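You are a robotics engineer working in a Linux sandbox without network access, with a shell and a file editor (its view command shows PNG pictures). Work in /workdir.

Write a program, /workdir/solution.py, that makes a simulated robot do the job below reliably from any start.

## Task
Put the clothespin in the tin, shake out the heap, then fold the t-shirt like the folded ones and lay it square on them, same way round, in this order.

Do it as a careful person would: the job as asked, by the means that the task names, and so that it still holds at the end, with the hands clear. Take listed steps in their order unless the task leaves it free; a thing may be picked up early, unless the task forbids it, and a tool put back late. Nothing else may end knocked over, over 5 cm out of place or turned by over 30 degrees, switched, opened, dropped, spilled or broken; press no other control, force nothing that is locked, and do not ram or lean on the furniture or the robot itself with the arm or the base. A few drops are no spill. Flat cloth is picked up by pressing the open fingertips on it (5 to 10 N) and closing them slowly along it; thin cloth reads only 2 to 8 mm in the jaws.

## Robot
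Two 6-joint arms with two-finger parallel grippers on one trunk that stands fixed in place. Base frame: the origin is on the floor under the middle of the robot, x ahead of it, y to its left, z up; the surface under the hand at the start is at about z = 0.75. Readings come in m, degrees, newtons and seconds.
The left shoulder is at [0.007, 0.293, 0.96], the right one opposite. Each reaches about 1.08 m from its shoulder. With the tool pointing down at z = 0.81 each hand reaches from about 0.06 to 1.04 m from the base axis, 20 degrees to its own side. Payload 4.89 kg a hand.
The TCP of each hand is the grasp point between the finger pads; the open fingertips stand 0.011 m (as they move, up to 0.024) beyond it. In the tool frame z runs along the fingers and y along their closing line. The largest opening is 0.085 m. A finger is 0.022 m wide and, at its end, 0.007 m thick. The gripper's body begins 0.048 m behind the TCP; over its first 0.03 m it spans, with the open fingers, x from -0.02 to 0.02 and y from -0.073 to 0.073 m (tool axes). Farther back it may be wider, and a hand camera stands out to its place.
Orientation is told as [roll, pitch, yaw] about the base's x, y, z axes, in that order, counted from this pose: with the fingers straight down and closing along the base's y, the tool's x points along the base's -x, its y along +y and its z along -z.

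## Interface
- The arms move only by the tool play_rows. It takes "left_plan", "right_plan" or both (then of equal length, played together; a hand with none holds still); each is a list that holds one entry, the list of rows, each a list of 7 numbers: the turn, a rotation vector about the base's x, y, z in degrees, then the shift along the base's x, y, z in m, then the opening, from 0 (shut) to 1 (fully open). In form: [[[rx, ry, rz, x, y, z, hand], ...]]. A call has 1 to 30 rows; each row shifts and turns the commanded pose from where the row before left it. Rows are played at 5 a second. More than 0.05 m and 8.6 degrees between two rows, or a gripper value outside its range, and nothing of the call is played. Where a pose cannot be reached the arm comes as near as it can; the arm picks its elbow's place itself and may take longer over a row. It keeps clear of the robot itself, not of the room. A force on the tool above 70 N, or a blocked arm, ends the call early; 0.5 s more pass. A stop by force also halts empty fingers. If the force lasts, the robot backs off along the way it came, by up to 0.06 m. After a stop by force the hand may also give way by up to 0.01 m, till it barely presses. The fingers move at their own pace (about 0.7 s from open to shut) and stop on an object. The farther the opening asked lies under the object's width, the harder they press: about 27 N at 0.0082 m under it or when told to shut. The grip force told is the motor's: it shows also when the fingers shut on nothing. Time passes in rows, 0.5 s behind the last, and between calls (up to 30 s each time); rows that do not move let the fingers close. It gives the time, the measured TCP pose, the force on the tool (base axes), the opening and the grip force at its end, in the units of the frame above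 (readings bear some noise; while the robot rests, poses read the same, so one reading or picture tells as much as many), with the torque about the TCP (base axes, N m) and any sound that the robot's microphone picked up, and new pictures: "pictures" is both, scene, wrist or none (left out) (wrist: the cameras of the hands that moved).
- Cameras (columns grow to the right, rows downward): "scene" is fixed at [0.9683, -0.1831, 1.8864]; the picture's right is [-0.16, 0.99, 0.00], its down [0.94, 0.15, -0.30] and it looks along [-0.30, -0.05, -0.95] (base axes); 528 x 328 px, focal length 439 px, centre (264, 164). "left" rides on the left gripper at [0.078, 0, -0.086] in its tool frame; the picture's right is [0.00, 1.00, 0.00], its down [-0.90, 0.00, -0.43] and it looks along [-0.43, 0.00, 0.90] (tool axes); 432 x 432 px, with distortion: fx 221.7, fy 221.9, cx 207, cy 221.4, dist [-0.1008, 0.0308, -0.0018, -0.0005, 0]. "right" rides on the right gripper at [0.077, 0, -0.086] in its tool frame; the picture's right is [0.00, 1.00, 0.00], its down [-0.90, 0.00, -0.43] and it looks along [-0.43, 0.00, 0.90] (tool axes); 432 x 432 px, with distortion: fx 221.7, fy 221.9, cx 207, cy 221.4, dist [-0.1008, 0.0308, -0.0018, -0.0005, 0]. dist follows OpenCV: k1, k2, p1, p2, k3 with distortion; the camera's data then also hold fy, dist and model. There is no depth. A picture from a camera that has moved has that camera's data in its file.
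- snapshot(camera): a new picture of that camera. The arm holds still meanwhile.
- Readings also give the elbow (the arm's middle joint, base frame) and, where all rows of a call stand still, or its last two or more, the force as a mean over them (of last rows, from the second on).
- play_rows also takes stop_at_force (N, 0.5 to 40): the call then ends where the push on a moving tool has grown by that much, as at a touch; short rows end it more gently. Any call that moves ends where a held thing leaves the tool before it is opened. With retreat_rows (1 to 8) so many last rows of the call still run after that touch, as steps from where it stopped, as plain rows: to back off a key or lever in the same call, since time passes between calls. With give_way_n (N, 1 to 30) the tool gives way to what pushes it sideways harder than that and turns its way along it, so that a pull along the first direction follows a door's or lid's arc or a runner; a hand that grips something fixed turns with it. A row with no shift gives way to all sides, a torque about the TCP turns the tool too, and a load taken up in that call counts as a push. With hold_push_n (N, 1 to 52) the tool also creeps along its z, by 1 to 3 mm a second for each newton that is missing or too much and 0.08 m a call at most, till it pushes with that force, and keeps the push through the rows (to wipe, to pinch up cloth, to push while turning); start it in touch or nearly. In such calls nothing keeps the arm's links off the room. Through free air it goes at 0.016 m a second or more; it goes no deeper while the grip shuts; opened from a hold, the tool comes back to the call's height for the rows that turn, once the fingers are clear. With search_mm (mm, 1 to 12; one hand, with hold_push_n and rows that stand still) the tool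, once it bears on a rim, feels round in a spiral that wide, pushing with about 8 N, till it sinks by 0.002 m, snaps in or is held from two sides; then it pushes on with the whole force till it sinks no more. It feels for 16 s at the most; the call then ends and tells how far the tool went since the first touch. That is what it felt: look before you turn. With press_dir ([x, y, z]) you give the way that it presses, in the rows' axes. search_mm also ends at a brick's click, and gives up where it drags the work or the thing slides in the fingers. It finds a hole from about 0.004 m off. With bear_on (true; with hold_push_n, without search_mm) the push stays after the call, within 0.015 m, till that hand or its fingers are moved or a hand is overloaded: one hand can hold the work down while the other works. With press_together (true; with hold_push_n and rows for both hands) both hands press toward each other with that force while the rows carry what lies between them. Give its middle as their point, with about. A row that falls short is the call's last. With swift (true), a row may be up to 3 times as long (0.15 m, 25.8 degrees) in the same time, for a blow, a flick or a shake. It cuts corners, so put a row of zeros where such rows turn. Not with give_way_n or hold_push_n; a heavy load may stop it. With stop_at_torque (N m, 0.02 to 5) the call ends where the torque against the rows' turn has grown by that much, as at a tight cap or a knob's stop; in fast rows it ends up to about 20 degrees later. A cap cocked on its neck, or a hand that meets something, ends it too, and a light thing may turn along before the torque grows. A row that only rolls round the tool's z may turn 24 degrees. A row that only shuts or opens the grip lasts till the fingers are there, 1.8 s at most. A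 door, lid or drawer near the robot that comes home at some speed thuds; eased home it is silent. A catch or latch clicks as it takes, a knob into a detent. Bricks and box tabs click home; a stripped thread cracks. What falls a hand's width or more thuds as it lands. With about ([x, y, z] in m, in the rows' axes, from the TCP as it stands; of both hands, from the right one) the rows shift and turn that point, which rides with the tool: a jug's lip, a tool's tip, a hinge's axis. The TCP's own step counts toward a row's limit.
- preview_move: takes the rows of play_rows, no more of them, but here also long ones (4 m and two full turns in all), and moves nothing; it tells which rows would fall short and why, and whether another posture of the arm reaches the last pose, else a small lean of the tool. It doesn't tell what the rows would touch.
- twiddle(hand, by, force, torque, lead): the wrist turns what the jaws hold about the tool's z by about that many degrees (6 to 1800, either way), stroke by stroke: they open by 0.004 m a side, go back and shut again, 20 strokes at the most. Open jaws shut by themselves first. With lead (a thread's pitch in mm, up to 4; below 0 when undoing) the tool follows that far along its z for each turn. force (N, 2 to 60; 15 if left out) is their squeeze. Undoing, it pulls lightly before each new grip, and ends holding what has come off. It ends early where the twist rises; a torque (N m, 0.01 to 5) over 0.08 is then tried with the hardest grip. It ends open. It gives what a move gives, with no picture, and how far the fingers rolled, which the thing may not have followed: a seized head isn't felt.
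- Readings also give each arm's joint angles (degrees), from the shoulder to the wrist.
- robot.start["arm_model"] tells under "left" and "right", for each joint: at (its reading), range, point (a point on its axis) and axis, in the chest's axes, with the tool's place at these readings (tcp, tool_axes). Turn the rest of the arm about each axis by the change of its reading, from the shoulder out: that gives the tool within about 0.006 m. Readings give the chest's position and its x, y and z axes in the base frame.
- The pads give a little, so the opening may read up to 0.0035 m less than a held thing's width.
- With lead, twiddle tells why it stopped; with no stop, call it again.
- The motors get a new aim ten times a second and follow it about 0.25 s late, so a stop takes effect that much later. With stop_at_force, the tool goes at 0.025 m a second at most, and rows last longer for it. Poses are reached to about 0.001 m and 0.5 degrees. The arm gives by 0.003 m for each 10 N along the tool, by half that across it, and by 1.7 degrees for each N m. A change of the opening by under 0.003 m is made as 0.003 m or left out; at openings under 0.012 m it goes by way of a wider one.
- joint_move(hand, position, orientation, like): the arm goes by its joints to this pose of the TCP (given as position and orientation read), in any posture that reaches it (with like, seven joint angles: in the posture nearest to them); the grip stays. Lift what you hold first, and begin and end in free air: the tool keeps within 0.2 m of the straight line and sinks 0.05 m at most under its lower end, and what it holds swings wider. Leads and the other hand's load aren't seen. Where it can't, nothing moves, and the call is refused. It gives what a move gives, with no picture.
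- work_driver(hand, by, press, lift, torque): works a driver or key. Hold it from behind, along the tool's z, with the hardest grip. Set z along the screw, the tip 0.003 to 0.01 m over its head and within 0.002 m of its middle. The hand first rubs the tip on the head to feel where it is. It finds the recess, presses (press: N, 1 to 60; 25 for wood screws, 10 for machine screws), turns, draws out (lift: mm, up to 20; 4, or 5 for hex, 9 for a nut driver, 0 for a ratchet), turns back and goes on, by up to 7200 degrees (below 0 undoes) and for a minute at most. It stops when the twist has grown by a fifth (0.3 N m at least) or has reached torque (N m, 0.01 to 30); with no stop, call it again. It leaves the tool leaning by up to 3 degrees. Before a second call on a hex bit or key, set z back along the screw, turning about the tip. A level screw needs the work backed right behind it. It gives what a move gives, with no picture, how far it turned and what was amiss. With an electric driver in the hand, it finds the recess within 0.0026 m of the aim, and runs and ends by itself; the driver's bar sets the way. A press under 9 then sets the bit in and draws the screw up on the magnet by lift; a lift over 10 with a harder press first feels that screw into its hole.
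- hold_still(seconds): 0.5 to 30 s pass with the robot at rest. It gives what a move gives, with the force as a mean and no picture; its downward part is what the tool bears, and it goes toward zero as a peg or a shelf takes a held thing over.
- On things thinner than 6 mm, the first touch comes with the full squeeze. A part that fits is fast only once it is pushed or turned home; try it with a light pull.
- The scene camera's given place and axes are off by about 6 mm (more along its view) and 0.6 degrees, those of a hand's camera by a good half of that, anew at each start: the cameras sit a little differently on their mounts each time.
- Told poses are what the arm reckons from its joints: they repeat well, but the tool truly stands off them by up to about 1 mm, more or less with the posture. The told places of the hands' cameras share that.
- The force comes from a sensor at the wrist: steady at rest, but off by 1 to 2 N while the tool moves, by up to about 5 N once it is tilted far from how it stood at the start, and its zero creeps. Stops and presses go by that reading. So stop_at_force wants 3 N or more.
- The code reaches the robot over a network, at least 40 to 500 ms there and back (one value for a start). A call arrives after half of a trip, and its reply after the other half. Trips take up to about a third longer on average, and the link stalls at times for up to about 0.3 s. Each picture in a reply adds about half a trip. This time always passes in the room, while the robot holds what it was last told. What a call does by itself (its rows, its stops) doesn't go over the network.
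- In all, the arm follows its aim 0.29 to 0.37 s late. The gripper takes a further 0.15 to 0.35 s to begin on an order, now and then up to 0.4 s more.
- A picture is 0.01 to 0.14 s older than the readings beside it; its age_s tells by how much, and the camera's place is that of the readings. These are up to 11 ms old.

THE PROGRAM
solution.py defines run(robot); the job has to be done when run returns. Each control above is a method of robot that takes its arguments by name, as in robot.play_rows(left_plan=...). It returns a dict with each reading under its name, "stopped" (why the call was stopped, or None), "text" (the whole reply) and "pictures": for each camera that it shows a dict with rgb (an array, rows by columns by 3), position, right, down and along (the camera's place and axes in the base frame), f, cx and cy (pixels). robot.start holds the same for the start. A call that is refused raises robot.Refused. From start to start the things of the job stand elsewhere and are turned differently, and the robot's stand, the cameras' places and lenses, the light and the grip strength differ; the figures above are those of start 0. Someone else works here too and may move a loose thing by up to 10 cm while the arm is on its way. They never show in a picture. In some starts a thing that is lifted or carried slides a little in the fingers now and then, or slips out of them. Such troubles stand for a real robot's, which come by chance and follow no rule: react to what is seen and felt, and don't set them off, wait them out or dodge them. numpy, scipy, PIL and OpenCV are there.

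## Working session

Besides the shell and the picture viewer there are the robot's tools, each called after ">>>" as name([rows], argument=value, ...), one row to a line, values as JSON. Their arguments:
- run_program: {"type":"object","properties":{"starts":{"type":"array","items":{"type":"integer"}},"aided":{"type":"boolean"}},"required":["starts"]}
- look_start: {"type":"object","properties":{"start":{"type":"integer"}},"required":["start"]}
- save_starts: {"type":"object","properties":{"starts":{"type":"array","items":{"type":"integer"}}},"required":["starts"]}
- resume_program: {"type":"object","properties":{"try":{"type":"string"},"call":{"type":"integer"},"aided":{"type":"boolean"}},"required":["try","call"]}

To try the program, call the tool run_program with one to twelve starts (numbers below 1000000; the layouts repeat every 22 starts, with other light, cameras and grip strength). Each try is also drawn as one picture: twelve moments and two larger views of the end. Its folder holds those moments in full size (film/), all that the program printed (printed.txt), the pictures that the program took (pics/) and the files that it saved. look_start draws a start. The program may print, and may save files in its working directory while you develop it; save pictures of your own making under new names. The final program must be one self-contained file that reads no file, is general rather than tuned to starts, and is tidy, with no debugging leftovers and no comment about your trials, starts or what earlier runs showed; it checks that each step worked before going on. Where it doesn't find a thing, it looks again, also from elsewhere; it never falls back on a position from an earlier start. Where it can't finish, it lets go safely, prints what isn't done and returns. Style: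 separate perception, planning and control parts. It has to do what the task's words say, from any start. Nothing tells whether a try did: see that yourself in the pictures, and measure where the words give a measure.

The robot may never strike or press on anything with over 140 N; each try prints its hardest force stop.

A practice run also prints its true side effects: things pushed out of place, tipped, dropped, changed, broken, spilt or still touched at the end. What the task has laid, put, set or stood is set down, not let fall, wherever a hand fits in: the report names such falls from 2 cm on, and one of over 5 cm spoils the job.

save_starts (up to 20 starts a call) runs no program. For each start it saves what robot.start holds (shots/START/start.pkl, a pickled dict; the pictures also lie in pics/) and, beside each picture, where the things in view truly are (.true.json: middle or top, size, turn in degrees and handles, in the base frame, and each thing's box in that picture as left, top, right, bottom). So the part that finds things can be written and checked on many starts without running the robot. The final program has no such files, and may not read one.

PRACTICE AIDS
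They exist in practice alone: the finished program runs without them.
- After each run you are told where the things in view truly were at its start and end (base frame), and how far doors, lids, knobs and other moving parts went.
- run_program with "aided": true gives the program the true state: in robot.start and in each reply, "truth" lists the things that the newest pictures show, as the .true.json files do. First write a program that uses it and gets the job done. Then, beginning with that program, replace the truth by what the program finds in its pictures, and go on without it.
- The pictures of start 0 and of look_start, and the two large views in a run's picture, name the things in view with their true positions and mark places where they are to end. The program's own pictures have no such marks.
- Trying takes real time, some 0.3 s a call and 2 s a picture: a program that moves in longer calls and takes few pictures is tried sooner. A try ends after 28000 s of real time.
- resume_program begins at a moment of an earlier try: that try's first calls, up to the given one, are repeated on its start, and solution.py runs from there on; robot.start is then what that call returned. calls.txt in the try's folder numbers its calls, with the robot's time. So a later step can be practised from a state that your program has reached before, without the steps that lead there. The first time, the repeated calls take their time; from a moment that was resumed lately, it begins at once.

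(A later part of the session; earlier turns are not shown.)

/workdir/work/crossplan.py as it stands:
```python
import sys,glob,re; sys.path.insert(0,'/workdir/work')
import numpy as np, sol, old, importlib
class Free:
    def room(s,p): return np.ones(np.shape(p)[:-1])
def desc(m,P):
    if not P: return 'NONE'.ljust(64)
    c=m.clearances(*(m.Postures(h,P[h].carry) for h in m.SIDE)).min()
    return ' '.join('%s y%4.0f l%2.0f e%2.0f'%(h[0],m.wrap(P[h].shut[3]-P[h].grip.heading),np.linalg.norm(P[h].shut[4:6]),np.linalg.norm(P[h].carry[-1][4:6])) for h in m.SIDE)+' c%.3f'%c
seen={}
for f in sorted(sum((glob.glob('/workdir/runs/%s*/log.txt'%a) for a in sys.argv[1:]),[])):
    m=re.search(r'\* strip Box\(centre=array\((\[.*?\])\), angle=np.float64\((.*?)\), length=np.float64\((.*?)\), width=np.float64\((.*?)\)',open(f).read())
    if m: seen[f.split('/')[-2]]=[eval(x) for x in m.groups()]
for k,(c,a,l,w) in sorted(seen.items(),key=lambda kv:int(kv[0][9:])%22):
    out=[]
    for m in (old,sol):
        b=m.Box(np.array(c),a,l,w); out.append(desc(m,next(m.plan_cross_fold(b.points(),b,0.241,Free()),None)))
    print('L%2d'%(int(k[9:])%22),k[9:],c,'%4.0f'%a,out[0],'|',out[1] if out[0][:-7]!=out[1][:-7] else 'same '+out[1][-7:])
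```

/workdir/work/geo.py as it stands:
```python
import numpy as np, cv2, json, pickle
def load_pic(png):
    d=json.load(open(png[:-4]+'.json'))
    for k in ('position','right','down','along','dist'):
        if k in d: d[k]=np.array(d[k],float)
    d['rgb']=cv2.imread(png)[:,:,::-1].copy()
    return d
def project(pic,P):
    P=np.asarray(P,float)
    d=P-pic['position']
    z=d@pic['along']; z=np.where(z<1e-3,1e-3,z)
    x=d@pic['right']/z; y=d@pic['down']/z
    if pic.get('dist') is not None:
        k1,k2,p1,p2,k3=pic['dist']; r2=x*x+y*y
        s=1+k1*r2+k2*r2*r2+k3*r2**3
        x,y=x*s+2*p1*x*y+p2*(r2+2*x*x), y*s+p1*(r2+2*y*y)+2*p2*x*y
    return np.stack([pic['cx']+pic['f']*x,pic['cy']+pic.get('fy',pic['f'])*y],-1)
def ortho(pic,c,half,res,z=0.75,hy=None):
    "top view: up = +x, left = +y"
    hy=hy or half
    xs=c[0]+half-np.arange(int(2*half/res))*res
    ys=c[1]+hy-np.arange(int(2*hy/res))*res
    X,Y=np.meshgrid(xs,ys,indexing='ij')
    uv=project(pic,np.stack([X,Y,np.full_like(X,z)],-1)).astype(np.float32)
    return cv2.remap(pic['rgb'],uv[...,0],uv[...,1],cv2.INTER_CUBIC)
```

```bash
cd /workdir; sed -n 1110,1720p work/sol.py
```

```text
    def opening(self, hand):
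        return min(self.reply[hand + "_opening"], OPEN)

    def force(self, hand):
        return np.array(self.reply[hand + "_force"])

    def measured(self, hand, gap):
        turn = Rotation.from_euler("xyz", self.reply[hand + "_orientation"], degrees=True)
        along = turn.apply([0, 0, -1])
        lean = toward(heading(along)) * np.degrees(np.arccos(np.clip(-along[2], -1, 1)))
        level = Rotation.from_rotvec([-lean[1], lean[0], 0], degrees=True) * turn
        tip = self.reply[hand + "_position"] + along * tip_lead(gap)
        return unwound(hand, np.r_[tip, heading(level.apply([1, 0, 0])), lean, gap])

    def view(self, hand):
        picture = self.robot.snapshot(camera=hand)["pictures"][hand]
        return View(picture, self.opening(hand))

    def rows(self, routes, step, turn):
        """Each hand's poses from where it was sent, cut into steps, and the rows between them."""
        paths = {hand: [self.sent[hand]] for hand in routes}
        for stage in zip(*routes.values()):
            changes = [abs(end - paths[hand][-1]) for hand, end in zip(routes, stage)]
            angle = max(np.linalg.norm(change[3:6]) for change in changes)
            shift = max(np.linalg.norm(change[:3]) + 0.2 * change[GAP] for change in changes)
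            count = max(1, int(np.ceil(max(angle / turn, (shift + 0.0004 * angle) / step))))
            for hand, end in zip(routes, stage):
                paths[hand].extend(straight(paths[hand][-1], end, count))
        rows = {}
        for hand, path in paths.items():
            path = np.array(path)
            tcp, turns = tool_frames(path)
            rows[hand] = np.c_[(turns[1:] * turns[:-1].inv()).as_rotvec(degrees=True),
                               np.diff(tcp, axis=0), np.clip(path[1:, GAP] / OPEN, 0, 1)]
        return paths, rows

    def shortfall(self, routes):
        """About how far the robot's own preview finds the routes out of reach, over all poses."""
        rows = self.rows(routes, 1.0, 150)[1]
        plans = {hand + "_plan": [hand_rows[:30].tolist()] for hand, hand_rows in rows.items()}
        text = self.robot.preview_move(**plans)["text"]
        misses = re.findall(r"short: row ([\d, ]+).*?short by ([\d.]+) m and ([\d.]+)", text)
        if len(misses) < text.count("fall short"):
            return np.inf
        return sum(len(numbers.split(",")) * max(float(shift), float(turn) / 500, 0.001)
                   for numbers, shift, turn in misses)

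    def first_in_reach(self, plans):
        """The moves of the first plan in reach, else of one that misses by little, else None."""
        least, nearest = 0.013, None
        for moves in plans:
            if any(distance(move.touch[:3], bar[:3]) < 0.01 and distance(move.touch, bar) < 8
                   for move in moves.values() for bar in self.barred):
                continue
            hovers = hover_poses(moves)
            routes = {hand: [move.touch, move.shut, *move.carry, *move.leave[-2:]]
                      for hand, move in moves.items()}
            count = max(map(len, routes.values()))
            shortfall = self.shortfall({hand: [rest_pose(hand), hovers[hand],
                                               *routes.get(hand, [hovers[hand]] * count)]
                                        for hand in SIDE})
            if shortfall < least and not self.way_to(hovers):
                shortfall += 0.01
            if not shortfall:
                return moves
            if shortfall < least:
                least, nearest = shortfall, moves
        return nearest

    def follow(self, routes, step=0.045, turn=8.0, **options):
        """Takes the hands through their poses together; tells whether they got to the end."""
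        paths, rows = self.rows(routes, step, turn)
        if step > 0.05:
            options["swift"] = True
        for first in range(0, max(map(len, rows.values())), 30):
            plans = {hand + "_plan": [r[first:first + 30].tolist()] for hand, r in rows.items()}
            self.reply = self.robot.play_rows(**plans, pictures="none", **options)
            arrived = not self.reply["stopped"]
            for hand, path in paths.items():
                aim = path[min(first + 30, len(path) - 1)]
                now = self.measured(hand, aim[GAP])
                arrived &= distance(now[:3], aim[:3]) < 0.015
                pressing = arrived and self.force(hand)[2] > 2.5
                self.sent[hand] = aim if pressing else now
            if not arrived:
                return False
        return True

    def progress(self, routes):
        """The index of the poses that the hands are nearest to."""
        return sum(distance(np.array(route)[:, :3], self.sent[hand][:3])
                   for hand, route in routes.items()).argmin()

    def draw(self, routes, step=0.045):
        """Follows the routes to their ends, even if something slips from the fingers on the way."""
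        for _ in range(4):
            if self.follow(routes, step):
                return
            if "left the tool" not in (self.reply["stopped"] or ""):
                break
            index = self.progress(routes)
            routes = {hand: route[index:] for hand, route in routes.items()}
        raise Trouble("the hands were held up")

    def way_to(self, goals):
        """Routes through free air to the goals that the robot finds in reach, or None."""
        for legs in itertools.islice(plan_travel(self.sent, goals), 12):
            now, routes = dict(self.sent), {hand: [] for hand in SIDE}
            for leg in legs:
                leg = thinned(now, leg)
                count = max(map(len, leg.values()))
                for hand in SIDE:
                    routes[hand].extend(leg.get(hand, [now[hand]] * count))
                    now[hand] = routes[hand][-1]
            if not self.shortfall(routes):
                return routes
        return None

    def travel(self, goals):
        """Takes both empty hands to their goals, by way of their rest poses if need be."""
        been_home = False
        for _ in range(3):
            routes = self.way_to(goals)
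            if routes and self.follow(routes, 0.12, 22):
                return
            if not routes:
                if been_home:
                    break
                self.go_home()
                been_home = True
        raise Trouble("the hands cannot get there")

    def go_home(self):
        """Takes the arms by their joints to their rest poses, from wherever they are stuck."""
        self.follow({hand: [raised(self.sent[hand])] for hand in SIDE})
        for hand in sorted(SIDE, key=lambda hand: -SIDE[hand] * self.sent[hand][1]):
            self.reply = self.robot.joint_move(
                hand=hand, position=rest_pose(hand)[:3].tolist(), orientation=[0, 0, 0],
                like=list(self.robot.start[hand + "_joint angles"]))
            self.sent[hand] = self.measured(hand, self.opening(hand))

    def approach(self, hand, goal):
        self.travel({hand: goal, OTHER[hand]: rest_pose(OTHER[hand], goal)})

    def look(self, target, height):
        plan = plan_look(target, height)
        if not plan:
            raise Trouble("no camera gets a view of the spot")
        hand, goal = plan
        self.travel({hand: goal, OTHER[hand]: rest_pose(OTHER[hand], target)})
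        return self.view(hand)

    def feel_height(self, spot):
        """Touches down on the spot and gives its height over the table."""
        poses = np.array([pose(spot, height) for height in (0.11, 0)])
        hand = min(SIDE, key=lambda hand: (eased(hand, poses) is None,
                                           distance(spot, arm_base(hand))))
        above, below = nudged(hand, poses)
        self.approach(hand, above)
        self.follow({hand: [below]}, stop_at_force=4)
        height = self.measured(hand, OPEN)[2] - TABLE
        self.draw({hand: [above]})
        return height

    def slide(self, hand, poses):
        """Presses the open fingertips on the cloth and takes it along through the poses."""
        self.approach(hand, moved(poses[0], up=0.08))
        self.draw({hand: [moved(poses[0], up=up) for up in (0.02, 0.008, 0.002)]})
        up = 0.002 + np.clip((self.force(hand)[2] - 10) * GIVE, -0.006, 0.015)
        self.draw({hand: moved(poses, up=up)})
        self.draw({hand: [moved(self.sent[hand], up=0.08)]})

    def push(self, hand, poses):
        """Comes down with care at the second pose, then goes through the others."""
        self.approach(hand, poses[0])
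        if not self.follow({hand: poses[1:2]}, stop_at_force=6):
            raise Trouble("there is no room for the fingers beside the pile")
        self.draw({hand: poses[2:]}, 0.025)

    def holds(self, hand):
        return self.sent[hand][GAP] == 0 and self.opening(hand) > 0.0009

    def pinch(self, moves, least=0.0012, press=6.5):
        """Presses the open fingertips on the cloth and sweeps the outer one in.

        A hand that holds less than the least thickness tries again, deeper and harder.
        Gives the moves as they were begun, or None if the cloth is not held.
        """
        self.travel(hover_poses(moves))
        if not all(shows_edge(self.view(hand), move.grip) for hand, move in moves.items()):
            return None
        empty = moves
        for attempt, enough in enumerate((least, least, 0.0012)):
            if not self.follow({hand: [moved(move.touch, up=up) for up in (0.015, 0.005, 0)]
                                for hand, move in empty.items()}):
                highest = max(empty, key=lambda hand: self.sent[hand][2] - empty[hand].touch[2])
                self.barred.append(empty[highest].touch)
                break
            routes = {}
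            for hand, move in empty.items():
                up = np.clip((self.force(hand)[2] - press - 2 * attempt) * GIVE, -0.004, 0.01)
                routes[hand] = straight(moved(move.touch, up=up),
                                        moved(move.shut, up=up + 0.001), 3)
            self.draw(routes)
            empty = {hand: move for hand, move in empty.items() if self.opening(hand) < enough}
            if not empty:
                return moves
            self.draw({hand: [moved(move.touch, up=up) for up in (0.008, 0.02)]
                       for hand, move in empty.items()})
            empty = {hand: deeper(move) for hand, move in empty.items()}
            moves = {**moves, **empty}
        self.let_go()
        return None

    def carry(self, routes, step=0.04):
        if not self.follow(routes, step) or not all(map(self.holds, routes)):
            raise Trouble("the load slipped or the hands were held up")

    def lay(self, moves, step, last_return):
        """Carries the pinched cloth and lets go of it; tells whether it went all the way.

        If it slips no later than at the pose of the last return, it is laid back instead.
        """
        routes = {hand: move.carry for hand, move in moves.items()}
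        if not self.follow(routes, step):
            index = self.progress(routes)
            if index <= last_return and not all(map(self.holds, moves)):
                self.draw({hand: way_back(hand, moves[hand], index) for hand in moves}, step)
                return False
            self.draw({hand: route[index:] for hand, route in routes.items()}, step)
        self.draw({hand: move.leave for hand, move in moves.items()})
        return True

    def pull_taut(self):
        """Parts the hands till the cloth between them pulls, then eases off; gives the span."""
        way = toward(heading(self.sent["left"] - self.sent["right"]))
        more = (0.52 - distance(self.sent["left"][:2], self.sent["right"][:2])) / 2
        self.follow({hand: [moved(self.sent[hand], SIDE[hand] * more * way)] for hand in SIDE},
                    stop_at_force=3)
        self.draw({hand: [moved(self.sent[hand], -SIDE[hand] * 0.01 * way)] for hand in SIDE})
        return distance(self.sent["left"][:2], self.sent["right"][:2])

    def shake(self, strokes):
        """Shakes the hanging cloth; the strokes are (forward, upward) from where the hands are."""
        way = toward(heading(self.sent["left"] - self.sent["right"]) - 90)
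        self.follow({hand: nudged(hand, [moved(self.sent[hand], s * way, up) for s, up in strokes])
                     for hand in SIDE}, 0.145, 22)

    def let_go(self):
        """Sets down whatever the hands hold and lifts them clear."""
        full = list(filter(self.holds, SIDE))
        if full:
            self.follow({hand: [moved(self.sent[hand], up=TABLE + 0.015 - self.sent[hand][2])]
                         for hand in full}, stop_at_force=6)
        self.follow({hand: [moved(self.sent[hand], up=0.003, gap=0.04)] * 2
                     + [raised(self.sent[hand], 0.04)] for hand in SIDE})


# ----------------------------------------------------------------------------------------- job

class Job:
    LOOKOUTS = [(0.6, 0.0), (0.6, -0.45), (0.6, 0.45), (0.4, -0.3), (0.4, 0.6), (0.85, -0.3),
                (0.85, 0.3), (0.7, -0.75), (0.7, 0.75), (0.4, 0.1)]

    def __init__(self, robot):
        self.arms = Arms(robot)
        self.views = [View(picture, self.arms.opening(camera) if camera in SIDE else None)
                      for camera, picture in robot.start["pictures"].items()]
        self.pile = self.pile_home = self.pile_top = self.floorplan = None
        self.shirt_at = self.collar = None
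        self.hangs, self.neat = [], False

    def locate(self, name, finder, height, near=None, colour=None):
        """Finds a thing and measures it from above; gives what was found and that view."""
        def middle(found):
            return found.centre if isinstance(found, Box) else found.mean(0)

        def sightings():
            if near is not None:
                yield near
            recent = self.views[:-7:-1]
            lookouts = ([self.look(np.array(spot), 0.55)] for spot in self.LOOKOUTS)
            for views in itertools.chain([recent], lookouts):
                for view in views:
                    found = finder(view, view.middle(), 0.7)
                    if found is not None:
                        yield middle(found)
                for view in views if colour else ():
                    yield from (spot for spot in glimpses(view, *colour)
                                if all(distance(spot, other) > 0.1 for other in tried))

        tried = []
        for spot in sightings():
            tried.append(spot)
            for rise in (0, 0.1):
                if not plan_look(spot, height + rise):
                    break
                view = self.look(spot, height + rise)
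                found = finder(view, spot, 0.42)
                if found is not None and (rise or distance(middle(found), spot) < 0.08):
                    return found, view
                spot = spot if found is None else middle(found)
        raise Trouble(name + " is nowhere to be seen")

    def look(self, spot, height):
        self.views.append(self.arms.look(spot, height))
        return self.views[-1]

    def see_peg(self, near=None):
        return self.locate("the clothespin", find_peg, 0.33, near)[0]

    def see_tin(self, near=None):
        return self.locate("the tin", find_tin, 0.33, near, (Chart.tin, 0.003))

    def see_pile(self, near=None):
        return self.locate("the pile", find_pile, 0.38, near, (Chart.pile, 0.012))[0]

    def see_shirt(self, height=0.52, level=0.002):
        points, view = self.locate("the t-shirt", functools.partial(find_shirt, height=level),
                                   height, self.shirt_at, (Chart.shirt, 0.01))
        self.shirt_at = points.mean(0)
        return points, view

    def attempt(self, step, tries):
        """Repeats a step till it gives a result; after trouble the hands let go first."""
        reason = "it does not work out"
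        for _ in range(tries):
            try:
                result = step()
                if result:
                    return result
            except (Trouble, ValueError, self.arms.robot.Refused) as trouble:
                print("trouble:", trouble)  # dbg
                reason = trouble
                self.arms.let_go()
        raise Trouble(reason)

    def pick_peg(self, tin):
        """Grips the clothespin; gives the hand, its pose there and its pose in the tin."""
        arms, peg = self.arms, self.see_peg()
        for _ in range(4):
            hand, take, put = plan_peg(peg, tin)
            arms.approach(hand, moved(take, up=0.09, gap=OPEN))
            expected, close_up = peg.centre, find_peg(arms.view(hand), peg.centre, 0.2)
            peg = close_up or self.see_peg(expected)
            if distance(peg.centre, expected) < 0.015:
                break
        else:
            raise Trouble("the clothespin does not stay in its place")
        take[:2] = peg.centre
        if not close_up:
            arms.approach(hand, moved(take, up=0.09, gap=OPEN))
        if tin.beyond(peg.centre) < 0.04:    # the fingers open only below the tin's rim
            arms.follow({hand: [moved(take, up=up, gap=0) for up in (0.08, 0.055)]})
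            arms.follow({hand: [moved(take, up=0.02, gap=0)]}, stop_at_force=3)
            arms.follow({hand: [moved(arms.sent[hand], up=0.002, gap=take[GAP])] * 3})
        else:
            arms.follow({hand: [moved(take, up=0.022)]})
        arms.follow({hand: [take]}, stop_at_force=6)
        higher = max(arms.sent[hand][2] - take[2], 0)
        take, put = moved(take, up=higher, gap=0), moved(put, up=higher)
        arms.follow({hand: [take]})
        if not 0.01 < arms.opening(hand) < 0.025:
            raise Trouble("the fingers missed the clothespin")
        return hand, take, put

    def put_peg_in_tin(self):
        """Carries the clothespin just over the tin's rim, so that it could not fall far."""
        arms = self.arms
        tin, view = self.see_tin()
        if shows_peg_in(view, tin) and not shows_peg_on_rim(view, tin):
            return True
        hand, take, put = self.pick_peg(tin)
        lifted = moved(take, up=0.052)
        arms.carry({hand: [lifted, moved(put, up=0.046)]})
        if not shows_tin_at(arms.view(hand), tin):
            arms.carry({hand: nudged(hand, [moved(put, up=0.25)])})
            tin = find_tin(arms.view(hand), tin.centre, 0.25)
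            if tin is None:
                arms.carry({hand: [lifted]})
                raise Trouble("the tin is no longer where it was")
            put[:2] = tin.centre
            put[YAW] += wrap(tin.angle - put[YAW], 180)
            arms.carry({hand: [moved(put, up=0.046)]})
        arms.follow({hand: [moved(put, up=-0.002)]}, stop_at_force=5)
        arms.follow({hand: [moved(arms.sent[hand], gap=0.032)]})
        arms.follow({hand: [moved(put, up=0.08, gap=0.032)]})
        tin, view = self.see_tin(tin.centre)
        return shows_peg_in(view, tin)

    def survey(self):
        """Measures the pile and maps the free table between it and the heap."""
        first = len(self.views)
        self.pile = self.see_pile()
        self.pile_top = self.arms.feel_height(self.pile.centre)
        print("pile", self.pile, self.pile_top)  # dbg
        self.see_shirt(0.45)
        between = self.shirt_at + np.outer((0.6, 0.3), self.pile.centre - self.shirt_at)
        for spot in (*between + (0.2, 0), between.mean(0)):
            self.look(spot, 0.5)
        self.floorplan = Floorplan(self.views[first:], between.mean(0))
        return True

    def hang_and_lay(self, moves, strokes):
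        """Lifts the pinched cloth, shakes it out and draws it down on the table."""
        arms = self.arms
        arms.draw({hand: move.carry[:HANG + 1] for hand, move in moves.items()}, 0.04)
        left, right = (moves[hand].carry[-1, :2] for hand in SIDE)
        taut = 0
        if all(map(arms.holds, SIDE)):
            taut = arms.pull_taut() - distance(left, right)
        if all(map(arms.holds, SIDE)):
            arms.shake(strokes)

        def parted(hand, poses, wider):
            shift = np.multiply.outer(toward(heading(left - right)), SIDE[hand] * wider / 2)
            return nudged(hand, poses + np.pad(shift.T, ((0, 0), (0, 5))))

        lays = {hand: move.carry[HANG + 1:] for hand, move in moves.items()}
        wider = np.full(len(lays["left"]), taut if all(map(arms.holds, SIDE)) else -0.1)
        wider[-1] = min(wider[-1], 0.03)
        self.shirt_at = np.mean([lay[[-3, -1], :2] for lay in lays.values()], (0, 1))
        arms.draw({hand: parted(hand, lay, wider) for hand, lay in lays.items()}, 0.048)
        arms.draw({hand: parted(hand, move.leave, wider[-1:]) for hand, move in moves.items()})

    def move_cloth(self, plans, **pinch):
        """Makes the first of the moves that is in reach; tells whether the cloth came along."""
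        moves = self.arms.first_in_reach(plans)
        if not moves:
            raise Trouble("the hands do not reach the cloth")
        moves = self.arms.pinch(moves, **pinch)
        return bool(moves) and self.arms.lay(moves, 0.035, 2)

    def open_out(self):
        """Gives the box of the shirt's body if it lies flat on its face; else works toward that."""
        points, view = self.see_shirt(level=self.level() + 0.002)
        if (self.pile.beyond(points) < 0).mean() > 0.1:
            self.move_cloth(plan_take_off(points, self.pile, self.pile_top, self.floorplan))
            return None
        found = find_hem(points)
        print("area", area(points), "hem", found and found[0])  # dbg
        if found and (self.hangs[-1:] != ["hem"] or area(points) > 0.112):
            hem, *corners = found
            body = fit_box(points, hem.angle, (0.08, 0.52))
            face_up = area(points) > 0.112 and find_print(view, points) is not None
            again = self.hangs.count("hem")
            print("body", body, area(points) / body.length / body.width, face_up)  # dbg
            if not face_up and lies_flat(points, body, max(0.99 - 0.01 * again, 0.95)):
                return body
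            kind, strokes = "hem", FLAP + BOUNCE if again % 2 else BOUNCE
            plans = plan_hang_by_hem(hem, corners, face_up, self.floorplan)
        else:
            ends, again = far_ends(points), self.hangs.count("ends")
            if again >= 2:
                ends[again % 2] = third_end(points, ends)
            kind, strokes = "ends", FLAP
            plans = plan_hang_by_ends(points, ends, self.floorplan)
        moves = self.arms.first_in_reach(plans)
        if not moves:
            self.move_cloth(plan_tug(points, self.floorplan))
            return None
        moves = self.arms.pinch(moves, 0.0018)
        if moves:
            self.hangs.append(kind)
            self.hang_and_lay(moves, strokes)
        return None

    def fold_side(self, body, side):
        """Tells whether this side is turned in with its sleeve; else works toward that."""
        points, _ = self.see_shirt(level=0.008)
        half_width = self.pile.width / 2 - 0.003
        bulge = np.percentile(side * body.axes.local(points)[1], 99.7) - half_width
        print("bulge", bulge)  # dbg
        if bulge < 0.013:
            return True
        self.move_cloth(plan_side_fold(points, body.axes, side, half_width, self.floorplan))
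        return False

    def fold_across(self, body):
        """Turns the shoulders over onto the hem; tells whether they came along."""
        points, _ = self.see_shirt(level=0.008)
        strip = fit_box(points, body.angle)
        print("strip", strip, area(points) / strip.length / strip.width)  # dbg
        if abs(strip.width + 0.01 - self.pile.width) > 0.035 or strip.length < body.length - 0.04:
            raise Trouble("the sides are not folded straight")
        plans = plan_cross_fold(points, strip, self.pile.length + 0.012, self.floorplan)
        folded = self.move_cloth(plans, least=0.0015, press=8.5)
        if folded:
            self.shirt_at, self.collar = strip.axes.at(-0.12), strip.angle + 180
        return folded

    def fold(self):
        body = self.attempt(self.open_out, 8)
        self.hangs = []
        for side in (1, -1):
            self.attempt(functools.partial(self.fold_side, body, side), 7)
        self.attempt(functools.partial(self.fold_across, body), 4)

    def level(self):
        """The height of what the shirt lies on."""
        return self.pile_top if self.pile.beyond(self.shirt_at) < 0 else 0.0

    def see_packet(self):
        """The box of the folded shirt, which has to lie chest up and fit to be lifted."""
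        points, view = self.see_shirt(0.4, self.level() + 0.018)
        chest, self.neat = find_print(view, points), False
        if chest is not None:
            packet = fit_packet(points, chest, self.collar)
            flaw = untidiness(points, packet, self.pile)
            print("packet", packet, area(points) / packet.length / packet.width, np.percentile(packet.beyond(points), 99.9), flaw)  # dbg
            if flaw < 1.7:
                self.neat = flaw < 1.3
                return packet
        raise Trouble("the t-shirt is not folded neatly")

    def shift_pile(self, goal):
        """Pushes the pile to the goal, with the shirt if that lies on it, and finds it again."""
        self.pile_home = self.pile_home or self.pile
        loaded, offset = self.level() > 0, self.pile.centre - self.shirt_at
        self.arms.push(*plan_push(self.pile, goal))
        if loaded:
            self.shirt_at = goal.centre
            self.see_shirt(0.4, self.pile_top + 0.018)
            self.pile = self.pile._replace(centre=self.shirt_at + offset)
        else:
            self.pile = self.see_pile(goal.centre)

    def restore_pile(self):
        """Pushes the pile back if it was drawn nearer; tells whether it is in its place."""
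        def away():
            return self.pile_home and distance(self.pile.centre, self.pile_home.centre) > 0.028

        if away():
            self.shift_pile(self.pile_home)
        return not away()

    def line_up(self):
        """Turns the packet and draws the pile nearer till both hands can stack; gives the moves."""
        for room in (0.008, 0.008, 0.016, 0.024, 0.024):
            packet = self.see_packet()
            pile = self.pile = self.see_pile(self.pile.centre)
            print("pile", pile)  # dbg
            if abs(wrap(packet.angle - pile.angle)) < 15:
                moves = self.arms.first_in_reach(plan_stacking(packet, 0, pile, self.pile_top))
                if moves:
                    return moves
            turned, drawn = choose_stacking(self.floorplan, packet, pile, self.pile_top, room)
            if misfit(packet, turned) > 0.015:
                self.shirt_at, self.collar = turned.centre, turned.angle
                self.arms.slide(*plan_twist(packet, turned))
            if misfit(pile, drawn) > 0.015:
                self.shift_pile(drawn)
        raise Trouble("the hands do not reach both the t-shirt and the pile")

    def transfer(self, moves):
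        """Lifts the packet onto the pile; tells whether it got there."""
        moves = self.arms.pinch(moves, 0.0045)    # a thinner pinch lacks the inner layers
        arrived = bool(moves) and self.arms.lay(moves, 0.03, len(PEEL_PROFILE) + 1)
        if arrived:
            self.shirt_at = self.pile.centre
        return arrived

    def stack(self):
        """Lays the packet on the pile, and lifts it again if it is neat but does not lie square."""
        if not self.level() and not self.transfer(self.line_up()):
            raise Trouble("the fingers do not keep hold of the folded t-shirt")
        for lifts_left in (2, 1, 0):
            packet = self.see_packet()
            print("misfit", misfit(packet, self.pile))  # dbg
            if not (self.neat and self.level()):
                break
            if misfit(packet, self.pile) < (0.023 if lifts_left else 0.026):
                return True
            plans = plan_stacking(packet, self.pile_top, self.pile, self.pile_top)
            moves = lifts_left and self.arms.first_in_reach(plans)
            if moves:
                self.transfer(moves)
        raise Trouble("the t-shirt does not lie neatly on the pile")

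    def fold_and_stack(self):
        self.restore_pile()
        if not self.neat:
            self.fold()
        return self.attempt(self.stack, 3)

    def withdraw(self):
        self.arms.travel({hand: rest_pose(hand) for hand in SIDE})
        return True


def run(robot):
    job = Job(robot)

    def done(name, step, tries):
        try:
            return job.attempt(step, tries)
        except (Trouble, robot.Refused) as trouble:
            print(f"Not done: {name} ({trouble}).")
            return False

    shirt = "shaking out, folding and stacking the t-shirt"
    if not done("putting the clothespin in the tin", job.put_peg_in_tin, 6):
        print(f"Not done: {shirt}.")
    elif done(shirt, job.survey, 3):
        done(shirt, job.fold_and_stack, 3)
        done("pushing the pile back to its place", job.restore_pile, 3)
    done("taking the hands clear", job.withdraw, 2)
```

```bash
cd /workdir; grep -n '^\*' runs/072_start375/log.txt | cut -c1-220 | head -80; wc -l runs/072_start375/log.txt; cat work/wrap_sol.py; cat work/exp.py
```

```text
520 runs/072_start375/log.txt
import sys; sys.path.insert(0,'/workdir/work')
import harness, sol
def run(robot): harness.launch(robot, sol.run)
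import sol, numpy as np, os, json, fcntl, cv2
from sol import *
def take():
    with open('/workdir/work/queue.txt','r+') as f:
        fcntl.flock(f,fcntl.LOCK_EX); L=f.read().strip().split('\n'); f.seek(0); f.truncate(); f.write('\n'.join(L[1:])+'\n')
    return L[0]
shots=[]
def keep(im): shots.append(cv2.resize(im[:,:,::-1],(432,432))); cv2.imwrite('shots.png',np.hstack(shots))
def snap(arms,cam): keep(arms.robot.snapshot(camera=cam)['pictures'][cam]['rgb'])
def watch(arms,target,z,frm,hand='left'):
    opts=[]
    for a in range(-60,61,10):
      for lean in(80,70,60,50):
        for d in(0.25,0.3,0.2,0.36):
          for yo in(0,180,90,-90):
            way=toward(frm+a); xy=target+d*way
            p=pose(xy,z-TABLE+d/np.tan(np.radians(lean)),unwound(hand,xy,frm+a+yo),-way*lean,OPEN)
            opts.append((abs(a)/30+(80-lean)/20+abs(d-0.25)*10+abs(yo)/200,p))
    for c,p in sorted(opts,key=lambda o:o[0]):
        if not Postures(hand,p[None]).fits[0]: continue
        r=plan_leg(arms.sent,{hand:p})
        if r: arms.follow(thinned(arms.sent,r),0.12,22); return
def j141(job):
    job.pile=Box(np.array([0.502,-0.068]),6,0.212,0.175); job.pile_top=0.040; job.shirt_at=np.array([0.542,0.273])
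    return Box(np.array([0.542,0.273]),190.7,0.218,0.195)
def st(job,packet,**k):
    for n,v in k.items(): setattr(sol,n,v)
    job.stack(packet,Axes(packet.centre,packet.angle).at(-0.09))
    for v in job.views[-3:]: keep(v.picture['rgb'])
def run(robot):
    line=take(); sol.print('variant',line); job=Job(robot); arms=job.arms
    eval(line)
def st2(job,packet,pile,**k):
    for n,v in k.items(): setattr(sol,n,v)
    job.move_cloth(plan_stacking(packet,pile,job.pile_top),0.03)
    job.shirt_at=pile.centre; job.see_packet(pile.angle,job.pile_top); keep(job.views[-1].picture['rgb'])
def k141(job):
    j141(job); return Box(np.array([0.641,0.29]),9.04,0.221,0.191), Box(np.array([0.501,-0.068]),5.94,0.214,0.177)
def press_slide(job,hand,a,b,top,yaw,force=10,step=0.045):
    arms=job.arms
    poses=np.array([pose(a,top,yaw,gap=0.08),pose(b,top,yaw,gap=0.08)])
    arms.travel({hand: moved(poses[0], up=0.08),OTHER[hand]: rest_pose(OTHER[hand], poses[0])})
    arms.follow({hand: [moved(poses[0], up=up) for up in (0.02, 0.008, 0.002)]})
    up = 0.002 + np.clip((arms.force(hand)[2] - force) * GIVE, -0.012, 0.015)
    arms.follow({hand: moved(poses, up=up)},step)
    arms.follow({hand: [moved(arms.sent[hand], up=0.08)]})
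def push(job,hand,box,way,dist,step=0.03,half=None):
    arms=job.arms; w=toward(way); half=half or box.width/2+0.007
    yaw=unwound(hand,box.centre,way+180)      # camera behind
    if abs(wrap(yaw))>120: yaw=unwound(hand,box.centre,way)
    a=pose(box.centre-(half+0.011+0.02)*w,0.008,yaw,10*w,gap=OPEN); b=moved(a,(dist+0.02)*w)
    a,b=nudged(hand,[a,b])
    arms.travel({hand: moved(a, up=0.1),OTHER[hand]: rest_pose(OTHER[hand], a)})
    arms.follow({hand:[moved(a,up=0.03),a]}); arms.follow({hand:[b]},step); arms.follow({hand:[moved(b,-0.02*w),moved(b,-0.02*w,0.1)]})
def pilemove(job,mode):
    pile=job.see_pile(); sol.print('pile',pile); keep(job.views[-1].picture['rgb'])
    for sg in (1,-1):
        if mode=='press': press_slide(job,'right',pile.centre,pile.centre+sg*np.array([0.0,0.25]),0.042,0)
        else: push(job,'right',pile,pile.angle+sg*90,0.25)
        pile=job.see_pile(pile.centre+sg*np.array([0,0.25])); sol.print('pile',pile); keep(job.views[-1].picture['rgb'])
def base(job,pile,at,top=0.041):
    job.pile=Box(np.array(pile[:2]),pile[2],0.229,0.191); job.pile_top=top; job.shirt_at=np.array(at)
def cross(job,angle,arc=0.75,step=0.035,shape=1.0,lean=30,cap=1):
    def fr(grip,crease,landing):
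        radius, along = crease.local(grip.point)
        shares = np.linspace(0, 1, 7)[1:]
        poses = [pose(crease.at(radius * np.cos(np.pi * t), along),
                  0.004 + (landing - 0.004) * t + min(cap,arc * radius * np.sin(np.pi * t**shape)),
                  grip.heading, lean * t * toward(crease.angle), 0) for t in shares]
        return Route(np.array(poses), 1 - 2 * shares)
    sol.fold_route=fr
    points,_=job.see_shirt(level=0.008); strip=fit_box(points,angle); sol.print('strip',strip)
    moves=job.arms.first_in_reach(plan_cross_fold(points,strip,0.233))
    job.arms.pinch(moves)
    job.arms.draw({h:m.carry for h,m in moves.items()},step)
    job.arms.draw({h:m.leave for h,m in moves.items()})
    job.shirt_at=strip.axes.at(-0.12); job.see_packet()
def pegonly(job): sol.print("result",job.attempt(job.put_peg_in_tin,3))
def beside(job,gap,ang=0):
    arms=job.arms; tin,_=job.see_tin(); hand,take,put=job.pick_peg(tin)
    side=np.sign(tin.axes.local(take[:2])[1]); w=side*toward(tin.angle+90)
    put=moved(put,w*(tin.width/2+0.04),-0.006); put[YAW]+=ang
    arms.carry({hand:[moved(take,up=0.052,gap=0),moved(put,up=0.052),put]})
    arms.follow({hand:[moved(put,gap=0.03),moved(put,up=0.04,gap=0.03)]})
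    arms.slide(hand,np.array([moved(put,-s*w,0.013,0) for s in (0,0.04-0.0085-gap)]))
    pegonly(job)
def shifted(job,d):
    orig=job.see_tin; n=[0]
    def st(near=None):
        t,v=orig(near); n[0]+=1
        return (t._replace(centre=t.centre+d) if n[0]==1 else t),v
    job.see_tin=st; pegonly(job)
def dropat(job,s,v,ang=0):
    arms=job.arms; tin,_=job.see_tin(); hand,take,put=job.pick_peg(tin)
    a=tin.axes; ls,lv=a.local(take[:2]); p=moved(put,up=0.046); p[:2]=a.at(np.sign(ls)*s,np.sign(lv)*v); p[YAW]+=ang
    arms.carry({hand:[moved(take,up=0.052,gap=0),p]})
    arms.follow({hand:[moved(p,gap=0.03)]*2}); arms.let_go()
    pegonly(job)
def shifted(job,d):
    orig=job.pick_peg; 
    def pp(tin):
        h,t,p=orig(tin); p[:2]+=d; return h,t,p
    job.pick_peg=pp; o=sol.shows_tin_at
    sol.shows_tin_at=lambda v,t:(sol.print('at',o(v,t),o(v,t._replace(centre=t.centre+d))),o(v,t._replace(centre=t.centre+d)))[1]
    pegonly(job)

import fp
def f306(job):
    base(job,(0.447,0.005,7.9),(0.576,0.369),0.04); job.floorplan=fp.load('054_start306')[0]
    points,_=job.see_shirt(); return fit_box(points,21.4,(0.08,0.52)),points
def top(job,c):
    from geo import ortho
    im=ortho(job.views[-1].picture,c,0.28,0.0013,0.758); keep(np.clip(im*(200/np.percentile(im,90)),0,255).astype(np.uint8))
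def one(job,start,order,over=0.0,sides=(1,-1),mid=0.0,landing=0.016,pull={}):
    box,points=start(job); body=box.axes; hw=0.0905
    for side in sides:
        crease=Axes(body.at(0,side*hw),body.angle+side*90)
        inward,up=-toward(crease.angle),toward(body.angle)
        for which in order:
            flap=points[crease.local(points)[0]>0.012]
            if not len(flap): continue
            s=body.local(flap)[0]
            if which=='corner':
                flap=flap[s<-box.length/2+0.08]
                if not len(flap): continue
                corner=outermost(flap,crease.angle+side*60)
                grip=Grip(corner+0.027*inward+0.022*up,crease.angle,0.027,tuple(side*t for t in(0,15,30,45,-15)))
            elif which=='cuff':
                grip=Grip(outermost(flap,crease.angle-side*15)+0.029*inward,crease.angle,0.029,(0,15,-15,30,-30))
            else:
                grip=Grip(outermost(flap[abs(s-mid)<0.01],crease.angle)+0.027*inward,crease.angle,0.027,(0,15,-15))
            cr=crease._replace(origin=crease.at(-over/2*(which=='corner')))
            sol.print(which,'radius',crease.local(grip.point)[0])
            if crease.local(grip.point)[0]<0.01: continue
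            grip=clear_of_things(grip,job.floorplan); route=fold_route(grip,cr,landing); route.poses[:,:2]+=np.outer((1-np.cos(np.pi*np.linspace(0,1,7)[1:]))/2,pull.get(which,0)*up)
            job.move_cloth(plan_pinches([(grip,route)]))
            points,_=job.see_shirt(level=0.008); top(job,box.centre)
            s,v=body.local(points); lo,hi=edges_across(s,v,np.linspace(-0.19,0.19,9))
            sol.print('edge',side,np.round((hi if side>0 else -lo)-hw,3))
def sides(job,start,lone=False,pre=None):
    if pre: one(job,start,**pre)
    box,points=start(job) if not pre else (Box(np.array([0.576,0.369]),21.39,0.411,0.318),None)
    if lone:
        o=sol.plan_pinches; sol.plan_pinches=lambda tasks,*a,**k: o(tasks,*a,**k) if len(tasks)==1 else iter(())
    oo=job.see_shirt
    def see(*a,**k):
        r=oo(*a,**k); top(job,box.centre); s,v=box.axes.local(r[0]); lo,hi=edges_across(s,v,np.linspace(-0.19,0.19,9))
        sol.print('edges',np.round(hi,3),np.round(-lo,3)); return r
    job.see_shirt=see
    for side in (1,-1): job.attempt(functools.partial(job.fold_side,box,side),5)
    job.see_shirt=oo; job.box=box
def rest(job):
    job.attempt(functools.partial(job.fold_across,job.box),3); job.see_packet(); top(job,job.shirt_at)
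def f311(job):
    base(job,(0.347,-0.375,9.5),(0.46,-0.03),0.04); job.floorplan=fp.bynum('064_start311',(41,50,54,57,61),(0.34,0.0))
def why(job,angle):
    points,_=job.see_shirt(level=0.008); strip=fit_box(points,angle); sol.print('strip',strip)
    for moves in plan_cross_fold(points,strip,0.241,job.floorplan):
        for h,m in moves.items(): sol.print(h,'touch',m.touch,'end',m.carry[-1],'leave',m.leave[-1])
        job.arms.first_in_reach([moves])
def trunk(job,seed,n):
    import harness,pickle; harness.CAP[0]=99999
    arms=job.arms; rng=np.random.default_rng(seed); out=[]
    arms.travel({h:rest_pose(h,(0,SIDE[h]*0.35)) for h in SIDE})
    while len(out)<n:
        hand=('left','right')[len(out)%2]
        a=rng.uniform(-180,180); 
        p=unwound(hand,pose((rng.uniform(0.15,0.3),SIDE[hand]*rng.uniform(-0.32,0.25)),rng.choice([0.002,0.02,0.06,0.12,0.25]),rng.uniform(-180,180),rng.uniform(0,45)*toward(a),rng.choice([0,0.04])))
        P=Postures(hand,p[None])
        q=moved(p,(0.025,0)); 
        if not Postures(hand,q[None]).fits[0]: continue
        if Postures(hand,moved(p,(-0.05,0))[None]).fits[0] and rng.random()<0.7: continue
        far=p.copy(); far[0]=0.45; far[2]=max(far[2],0.9)
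        if eased(hand,[rest_pose(hand),far,p]) is None and P.fits[0]: continue
        rows=arms.rows({hand:[rest_pose(hand),far,p]},1.0,150)[1][hand]
        t=arms.robot._r.preview_move(**{hand+'_plan':[rows.tolist()]})['text']
        out.append((hand,p,len(rows),t))
    pickle.dump(out,open('trunk.pkl','wb'))
def on(job,angle):
    job.box=Box(np.zeros(2),angle,0.42,0.32); job.attempt(functools.partial(job.fold_across,job.box),4)
    try: job.attempt(job.stack,3)
    finally: top(job,job.shirt_at)
    job.restore_pile(); job.withdraw()
def p350(job,deep=0.0,lat=0.0,press=6.5,go=True):
    base(job,(0.439,0.007,7.27),(0.458,0.299),0.04); packet=Box(np.array([0.458,0.299]),9.93,0.242,0.184); job.collar=9.9
    moves=job.arms.first_in_reach(plan_stacking(packet,0,job.pile,0.04))
    m=deeper(moves['left'],deep); sh=-lat*toward(99.9)
    moves['left']=m._replace(touch=moved(m.touch,sh),shut=moved(m.shut,sh))
    job.arms.pinch(moves,0.003,press) and job.arms.lay(moves,0.03,5)
    job.shirt_at=job.pile.centre
    try: job.see_packet()
    finally: top(job,job.pile.centre)
```

```bash
cd /workdir; grep -n ' \* ' runs/072_start375/log.txt | cut -c1-230 | head -60; sed -n 828,832p work/sol.py
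```

```text
35:  * pile Box(centre=array([ 0.661, -0.755]), angle=np.float64(1.9416447315778953), length=np.float64(0.2229489148917766), width=np.float64(0.1863778489904776)) 0.040594172902364334
51:  * area 0.028458 hem None
70:  * area 0.086364 hem Axes(origin=array([ 0.61 , -0.466]), angle=10)
71:  * body Box(centre=array([ 0.729, -0.444]), angle=np.float64(10.304847347859525), length=np.float64(0.2618882825252015), width=np.float64(0.3166271992276417)) 1.041522033359044 False
93:  * area 0.135963 hem Axes(origin=array([ 0.569, -0.46 ]), angle=26)
94:  * body Box(centre=array([ 0.754, -0.376]), angle=np.float64(23.87529303157175), length=np.float64(0.4170019553401092), width=np.float64(0.3186251946980744)) 1.0232989615181753 False
98:  * bulge 0.09535707293414547
111:  * bulge 0.052052601871548504
124:  * bulge 0.0033379499672799157
128:  * bulge 0.09332430862650662
141:  * bulge 0.0517610527244092
154:  * bulge 0.003129760236787668
158:  * strip Box(centre=array([ 0.757, -0.376]), angle=np.float64(22.821021602843924), length=np.float64(0.41990788514690924), width=np.float64(0.18415648138682902)) 0.9542504147528453
159:  * trouble: the hands do not reach the cloth
164:  * strip Box(centre=array([ 0.756, -0.377]), angle=np.float64(22.674062852181017), length=np.float64(0.41843170568097277), width=np.float64(0.18438099455798163)) 0.9559842325797789
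165:  * trouble: the hands do not reach the cloth
170:  * strip Box(centre=array([ 0.757, -0.377]), angle=np.float64(22.788876672064696), length=np.float64(0.4192360924677376), width=np.float64(0.1843742332345687)) 0.9558150696633069
171:  * trouble: the hands do not reach the cloth
176:  * strip Box(centre=array([ 0.757, -0.376]), angle=np.float64(22.674062852181024), length=np.float64(0.4197480869410922), width=np.float64(0.18438099455798165)) 0.9541490365904469
177:  * trouble: the hands do not reach the cloth
179:  * trouble: the hands do not reach the cloth
184:  * area 0.075528 hem None
200:  * area 0.055242 hem None
216:  * area 0.054261000000000004 hem None
238:  * area 0.064521 hem None
260:  * area 0.068427 hem None
279:  * area 0.071757 hem None
298:  * area 0.094554 hem Axes(origin=array([ 0.758, -0.59 ]), angle=104)
299:  * body Box(centre=array([ 0.72 , -0.431]), angle=np.float64(103.64297135737482), length=np.float64(0.33675169011310974), width=np.float64(0.2997720603579408)) 0.9366535187156714 False
315:  * area 0.056034 hem None
331:  * trouble: it does not work out
336:  * area 0.116199 hem Axes(origin=array([ 0.733, -0.604]), angle=102)
337:  * body Box(centre=array([ 0.691, -0.42 ]), angle=np.float64(104.14816142635993), length=np.float64(0.3906076430947811), width=np.float64(0.31141507906881494)) 0.9552609306459457 False
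350:  * area 0.078093 hem Axes(origin=array([ 0.717, -0.245]), angle=272)
351:  * body Box(centre=array([ 0.691, -0.356]), angle=np.float64(265.21396331514524), length=np.float64(0.27167971225252807), width=np.float64(0.30052290004882165)) 0.9564831578029459 False
374:  * area 0.132111 hem Axes(origin=array([ 0.883, -0.248]), angle=226)
375:  * body Box(centre=array([ 0.755, -0.394]), angle=np.float64(228.01268037387075), length=np.float64(0.4086257786575771), width=np.float64(0.30939922816435095)) 1.0449463487402357 False
397:  * area 0.13284 hem Axes(origin=array([ 0.911, -0.25 ]), angle=220)
398:  * body Box(centre=array([ 0.757, -0.389]), angle=np.float64(220.13548559638895), length=np.float64(0.4167995815605571), width=np.float64(0.3109357248015602)) 1.0250167673324857 False
402:  * bulge 0.0938861461619942
415:  * bulge 0.04825348292108683
428:  * bulge 0.010324118323792167
432:  * bulge 0.0956907804373664
445:  * bulge 0.043196789551942394
458:  * bulge 0.0020865747307718674
462:  * strip Box(centre=array([ 0.761, -0.392]), angle=np.float64(220.15013951296635), length=np.float64(0.4166985477596407), width=np.float64(0.18454107315033216)) 0.9695441068750751
476:  * packet Box(centre=array([ 0.889, -0.283]), angle=np.float64(39.696519623739384), length=np.float64(0.2143388318881505), width=np.float64(0.1926370394820575)) 0.9584254121315575 0.009323123150086404 0.6659373678633146
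480:  * pile Box(centre=array([ 0.663, -0.755]), angle=np.float64(1.5735867615722157), length=np.float64(0.2234382979071583), width=np.float64(0.18629435908562147))
498:  * packet Box(centre=array([ 0.673, -0.149]), angle=np.float64(1.818315983784122), length=np.float64(0.21572464242615155), width=np.float64(0.1906895670090466)) 0.9685573496481859 0.008344582511745479 1.1610773755256303
502:  * pile Box(centre=array([ 0.647, -0.388]), angle=np.float64(93.99898077878152), length=np.float64(0.21588904437693462), width=np.float64(0.2177701823219102))
503:  * trouble: there is no place where both hands reach the shirt and the pile
508:  * packet Box(centre=array([ 0.674, -0.149]), angle=np.float64(1.8086791001489322), length=np.float64(0.21562405848444405), width=np.float64(0.1922010381975151)) 0.9626918505659924 0.006374538291774879 1.065381005183129
512:  * pile Box(centre=array([ 0.647, -0.387]), angle=np.float64(93.71184867740601), length=np.float64(0.21629257576760047), width=np.float64(0.21748512759028255))
513:  * trouble: there is no place where both hands reach the shirt and the pile
518:  * packet Box(centre=array([ 0.674, -0.149]), angle=np.float64(1.8475935536107693), length=np.float64(0.21554917620270014), width=np.float64(0.19233432908172626)) 0.9593196421083823 0.006215079857167358 1.0479499378565118
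519:  * CAPPED
HALF_OPEN = Spread([(-0.08, 0.17), (0.1, 0.17), (0.16, 0.238), (0.24, 0.238)], [(0.23, 0.235)],
                   [(1, [(-0.1, 0.2), (0.22, 0.2)], [(-0.1, -0.2), (0.22, -0.2)])])
FLAT = Spread([(-0.015, 0.09), (-0.005, 0.165), (0.23, 0.165), (0.29, 0.225), (0.34, 0.22),
               (0.42, 0.15), (0.455, 0.07)],
              [(0.02, 0.18), (0.28, 0.238), (0.33, 0.238), (0.445, 0.075)],
```

```bash
cd /workdir; sed -n 155,166p runs/072_start375/log.txt | cut -c1-300; python3 work/crossplan.py 072_start375; python3 work/tops.py 072_start375 2>&1 | tail -3; cat work/fp.py; cat work/tops.py
```

```text
#139 preview w0.2 every row is in reach
#140 193.3 w1 n1 travel<look<look L [0.52, 0.3, 1.06] [0, 0, 0] F[-0.2, -0.8, 0.0] o0.0852 R [0.803, -0.379, 1.177] [0, 5, 0] F[0.2, -0.1, 0.8] o0.0852 
#141 snapshot {'camera': 'right'} view<look<look<locate
  * strip Box(centre=array([ 0.757, -0.376]), angle=np.float64(22.821021602843924), length=np.float64(0.41990788514690924), width=np.float64(0.18415648138682902)) 0.9542504147528453
  * trouble: the hands do not reach the cloth
#142 198.5 w4 n3 let_go<fold L [0.52, 0.3, 1.072] [0, 0, 0] F[-0.3, 0.0, 0.9] o0.0403 R [0.804, -0.379, 1.188] [0, 5, 0] F[0.0, 0.2, 0.1] o0.0401 
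#143 preview w0.4 every row is in reach
#144 200.2 w2 n1 travel<look<look L [0.52, 0.3, 1.061] [0, 0, 0] F[-0.6, -0.3, -0.2] o0.0852 R [0.804, -0.379, 1.178] [0, 5, 0] F[-0.1, -0.1, 0.1] o0.0852 
#145 snapshot {'camera': 'right'} view<look<look<locate
  * strip Box(centre=array([ 0.756, -0.377]), angle=np.float64(22.674062852181017), length=np.float64(0.41843170568097277), width=np.float64(0.18438099455798163)) 0.9559842325797789
  * trouble: the hands do not reach the cloth
#146 205.8 w5 n3 let_go<fold L [0.519, 0.3, 1.072] [0, 0, 0] F[-0.8, -0.9, -0.3] o0.0403 R [0.805, -0.379, 1.189] [0, 5, 0] F[0.4, -0.1, 0.2] o0.0403 
L 1 375 [0.757, -0.376]   23 l y 105 l48 e 6 r y  90 l 0 e30 c0.016 | same  c0.016
59
"fp.py runs: floorplan as the program saw it"
import sys,glob,re; sys.path.insert(0,'/workdir/work')
from geo import *; from montage import montage; import sol
from sol import *
def load(a):
    d=glob.glob('/workdir/runs/'+a+'*')[0]; lines=open(d+'/log.txt').read().split('\n')
    snaps=[i for i,l in enumerate(lines) if 'snapshot' in l and l.startswith('#')]
    fs=[f for f in sorted(glob.glob(d+'/pics/*.png')) if '/000_' not in f][-len(snaps):]
    ip=[i for i,l in enumerate(lines) if l.startswith('  * pile')][0]
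    k0=max(j for j,s in enumerate(snaps) if s<ip); k1=max(j for j,s in enumerate(snaps) if 'survey' in lines[s])
    vs=[View(load_pic(f),0.085) for f in fs[k0:k1+1]]
    pc=np.array([float(x) for x in re.search(r'\[(.*?)\]',lines[ip]).group(1).split(',')])
    for v in vs[::-1][2:]:
        p=find_shirt(v,v.middle(),0.5)
        if p is not None: break
    c=p.mean(0)+0.45*(pc-p.mean(0))
    return Floorplan(vs,c),vs,c,p,pc
if __name__=='__main__':
    ims=[];lab=[]
    for a in sys.argv[1:]:
        f,vs,c,p,pc=load(a)
        im=np.dstack([(255*(1-f.crowding)).astype(np.uint8)]*3).copy()
        for i,site in enumerate(itertools.islice(choose_sites(f,FLAT_OUTLINE,FLAT_SPOTS,0),1)):
            P=np.array([site.at(*q) for q in FLAT_OUTLINE+[(s,-v) for s,v in FLAT_OUTLINE[::-1]]]); print(a,site)
            cv2.polylines(im,[np.round((P-f.xy[0,0])/f.step)[:,::-1].astype(np.int32)],True,(0,0,255))
        ims.append(cv2.resize(im[::-1,::-1],(300,300),interpolation=cv2.INTER_NEAREST)); lab.append(a[-3:])
    cv2.imwrite('/workdir/work/o.png',montage(ims,min(5,len(ims)),1,lab))
def bynum(a,nums,c):
    d=glob.glob('/workdir/runs/'+a+'*')[0]
    vs=[View(load_pic(glob.glob(d+'/pics/%03d_*.png'%n)[0]),0.085) for n in nums]
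    return Floorplan(vs,np.array(c))
"tops.py RUN_startS [a b]: every view from above, laid out, in order"
import sys,glob,os; sys.path.insert(0,'/workdir/work')
from geo import *; from montage import montage
d='/workdir/runs/'+sys.argv[1]; a,b=(int(x) for x in sys.argv[2:4]) if len(sys.argv)>2 else (0,9999)
H=float(os.environ.get('H',0.3)); S=int(os.environ.get('S',240)); N=int(os.environ.get('N',5))
ims=[];lab=[]
for f in sorted(glob.glob(d+'/pics/*.png')):
    n=int(os.path.basename(f)[:3])
    if not a<=n<=b or 'scene' in f: continue
    p=load_pic(f)
    if p['position'][2]<1.05: continue
    c=p['position'][:2]
    im=ortho(p,c,H,2*H/S/2,0.755)[:,:,::-1].copy(); im=np.clip(im*(215/np.percentile(im,95)),0,255).astype(np.uint8)
    ims.append(cv2.resize(im,(S,S),interpolation=cv2.INTER_AREA)); lab.append('%d %.2f %.2f'%(n,*c))
cv2.imwrite('/workdir/work/o.png',montage(ims,min(N,len(ims)),1,lab)); print(len(ims))
```

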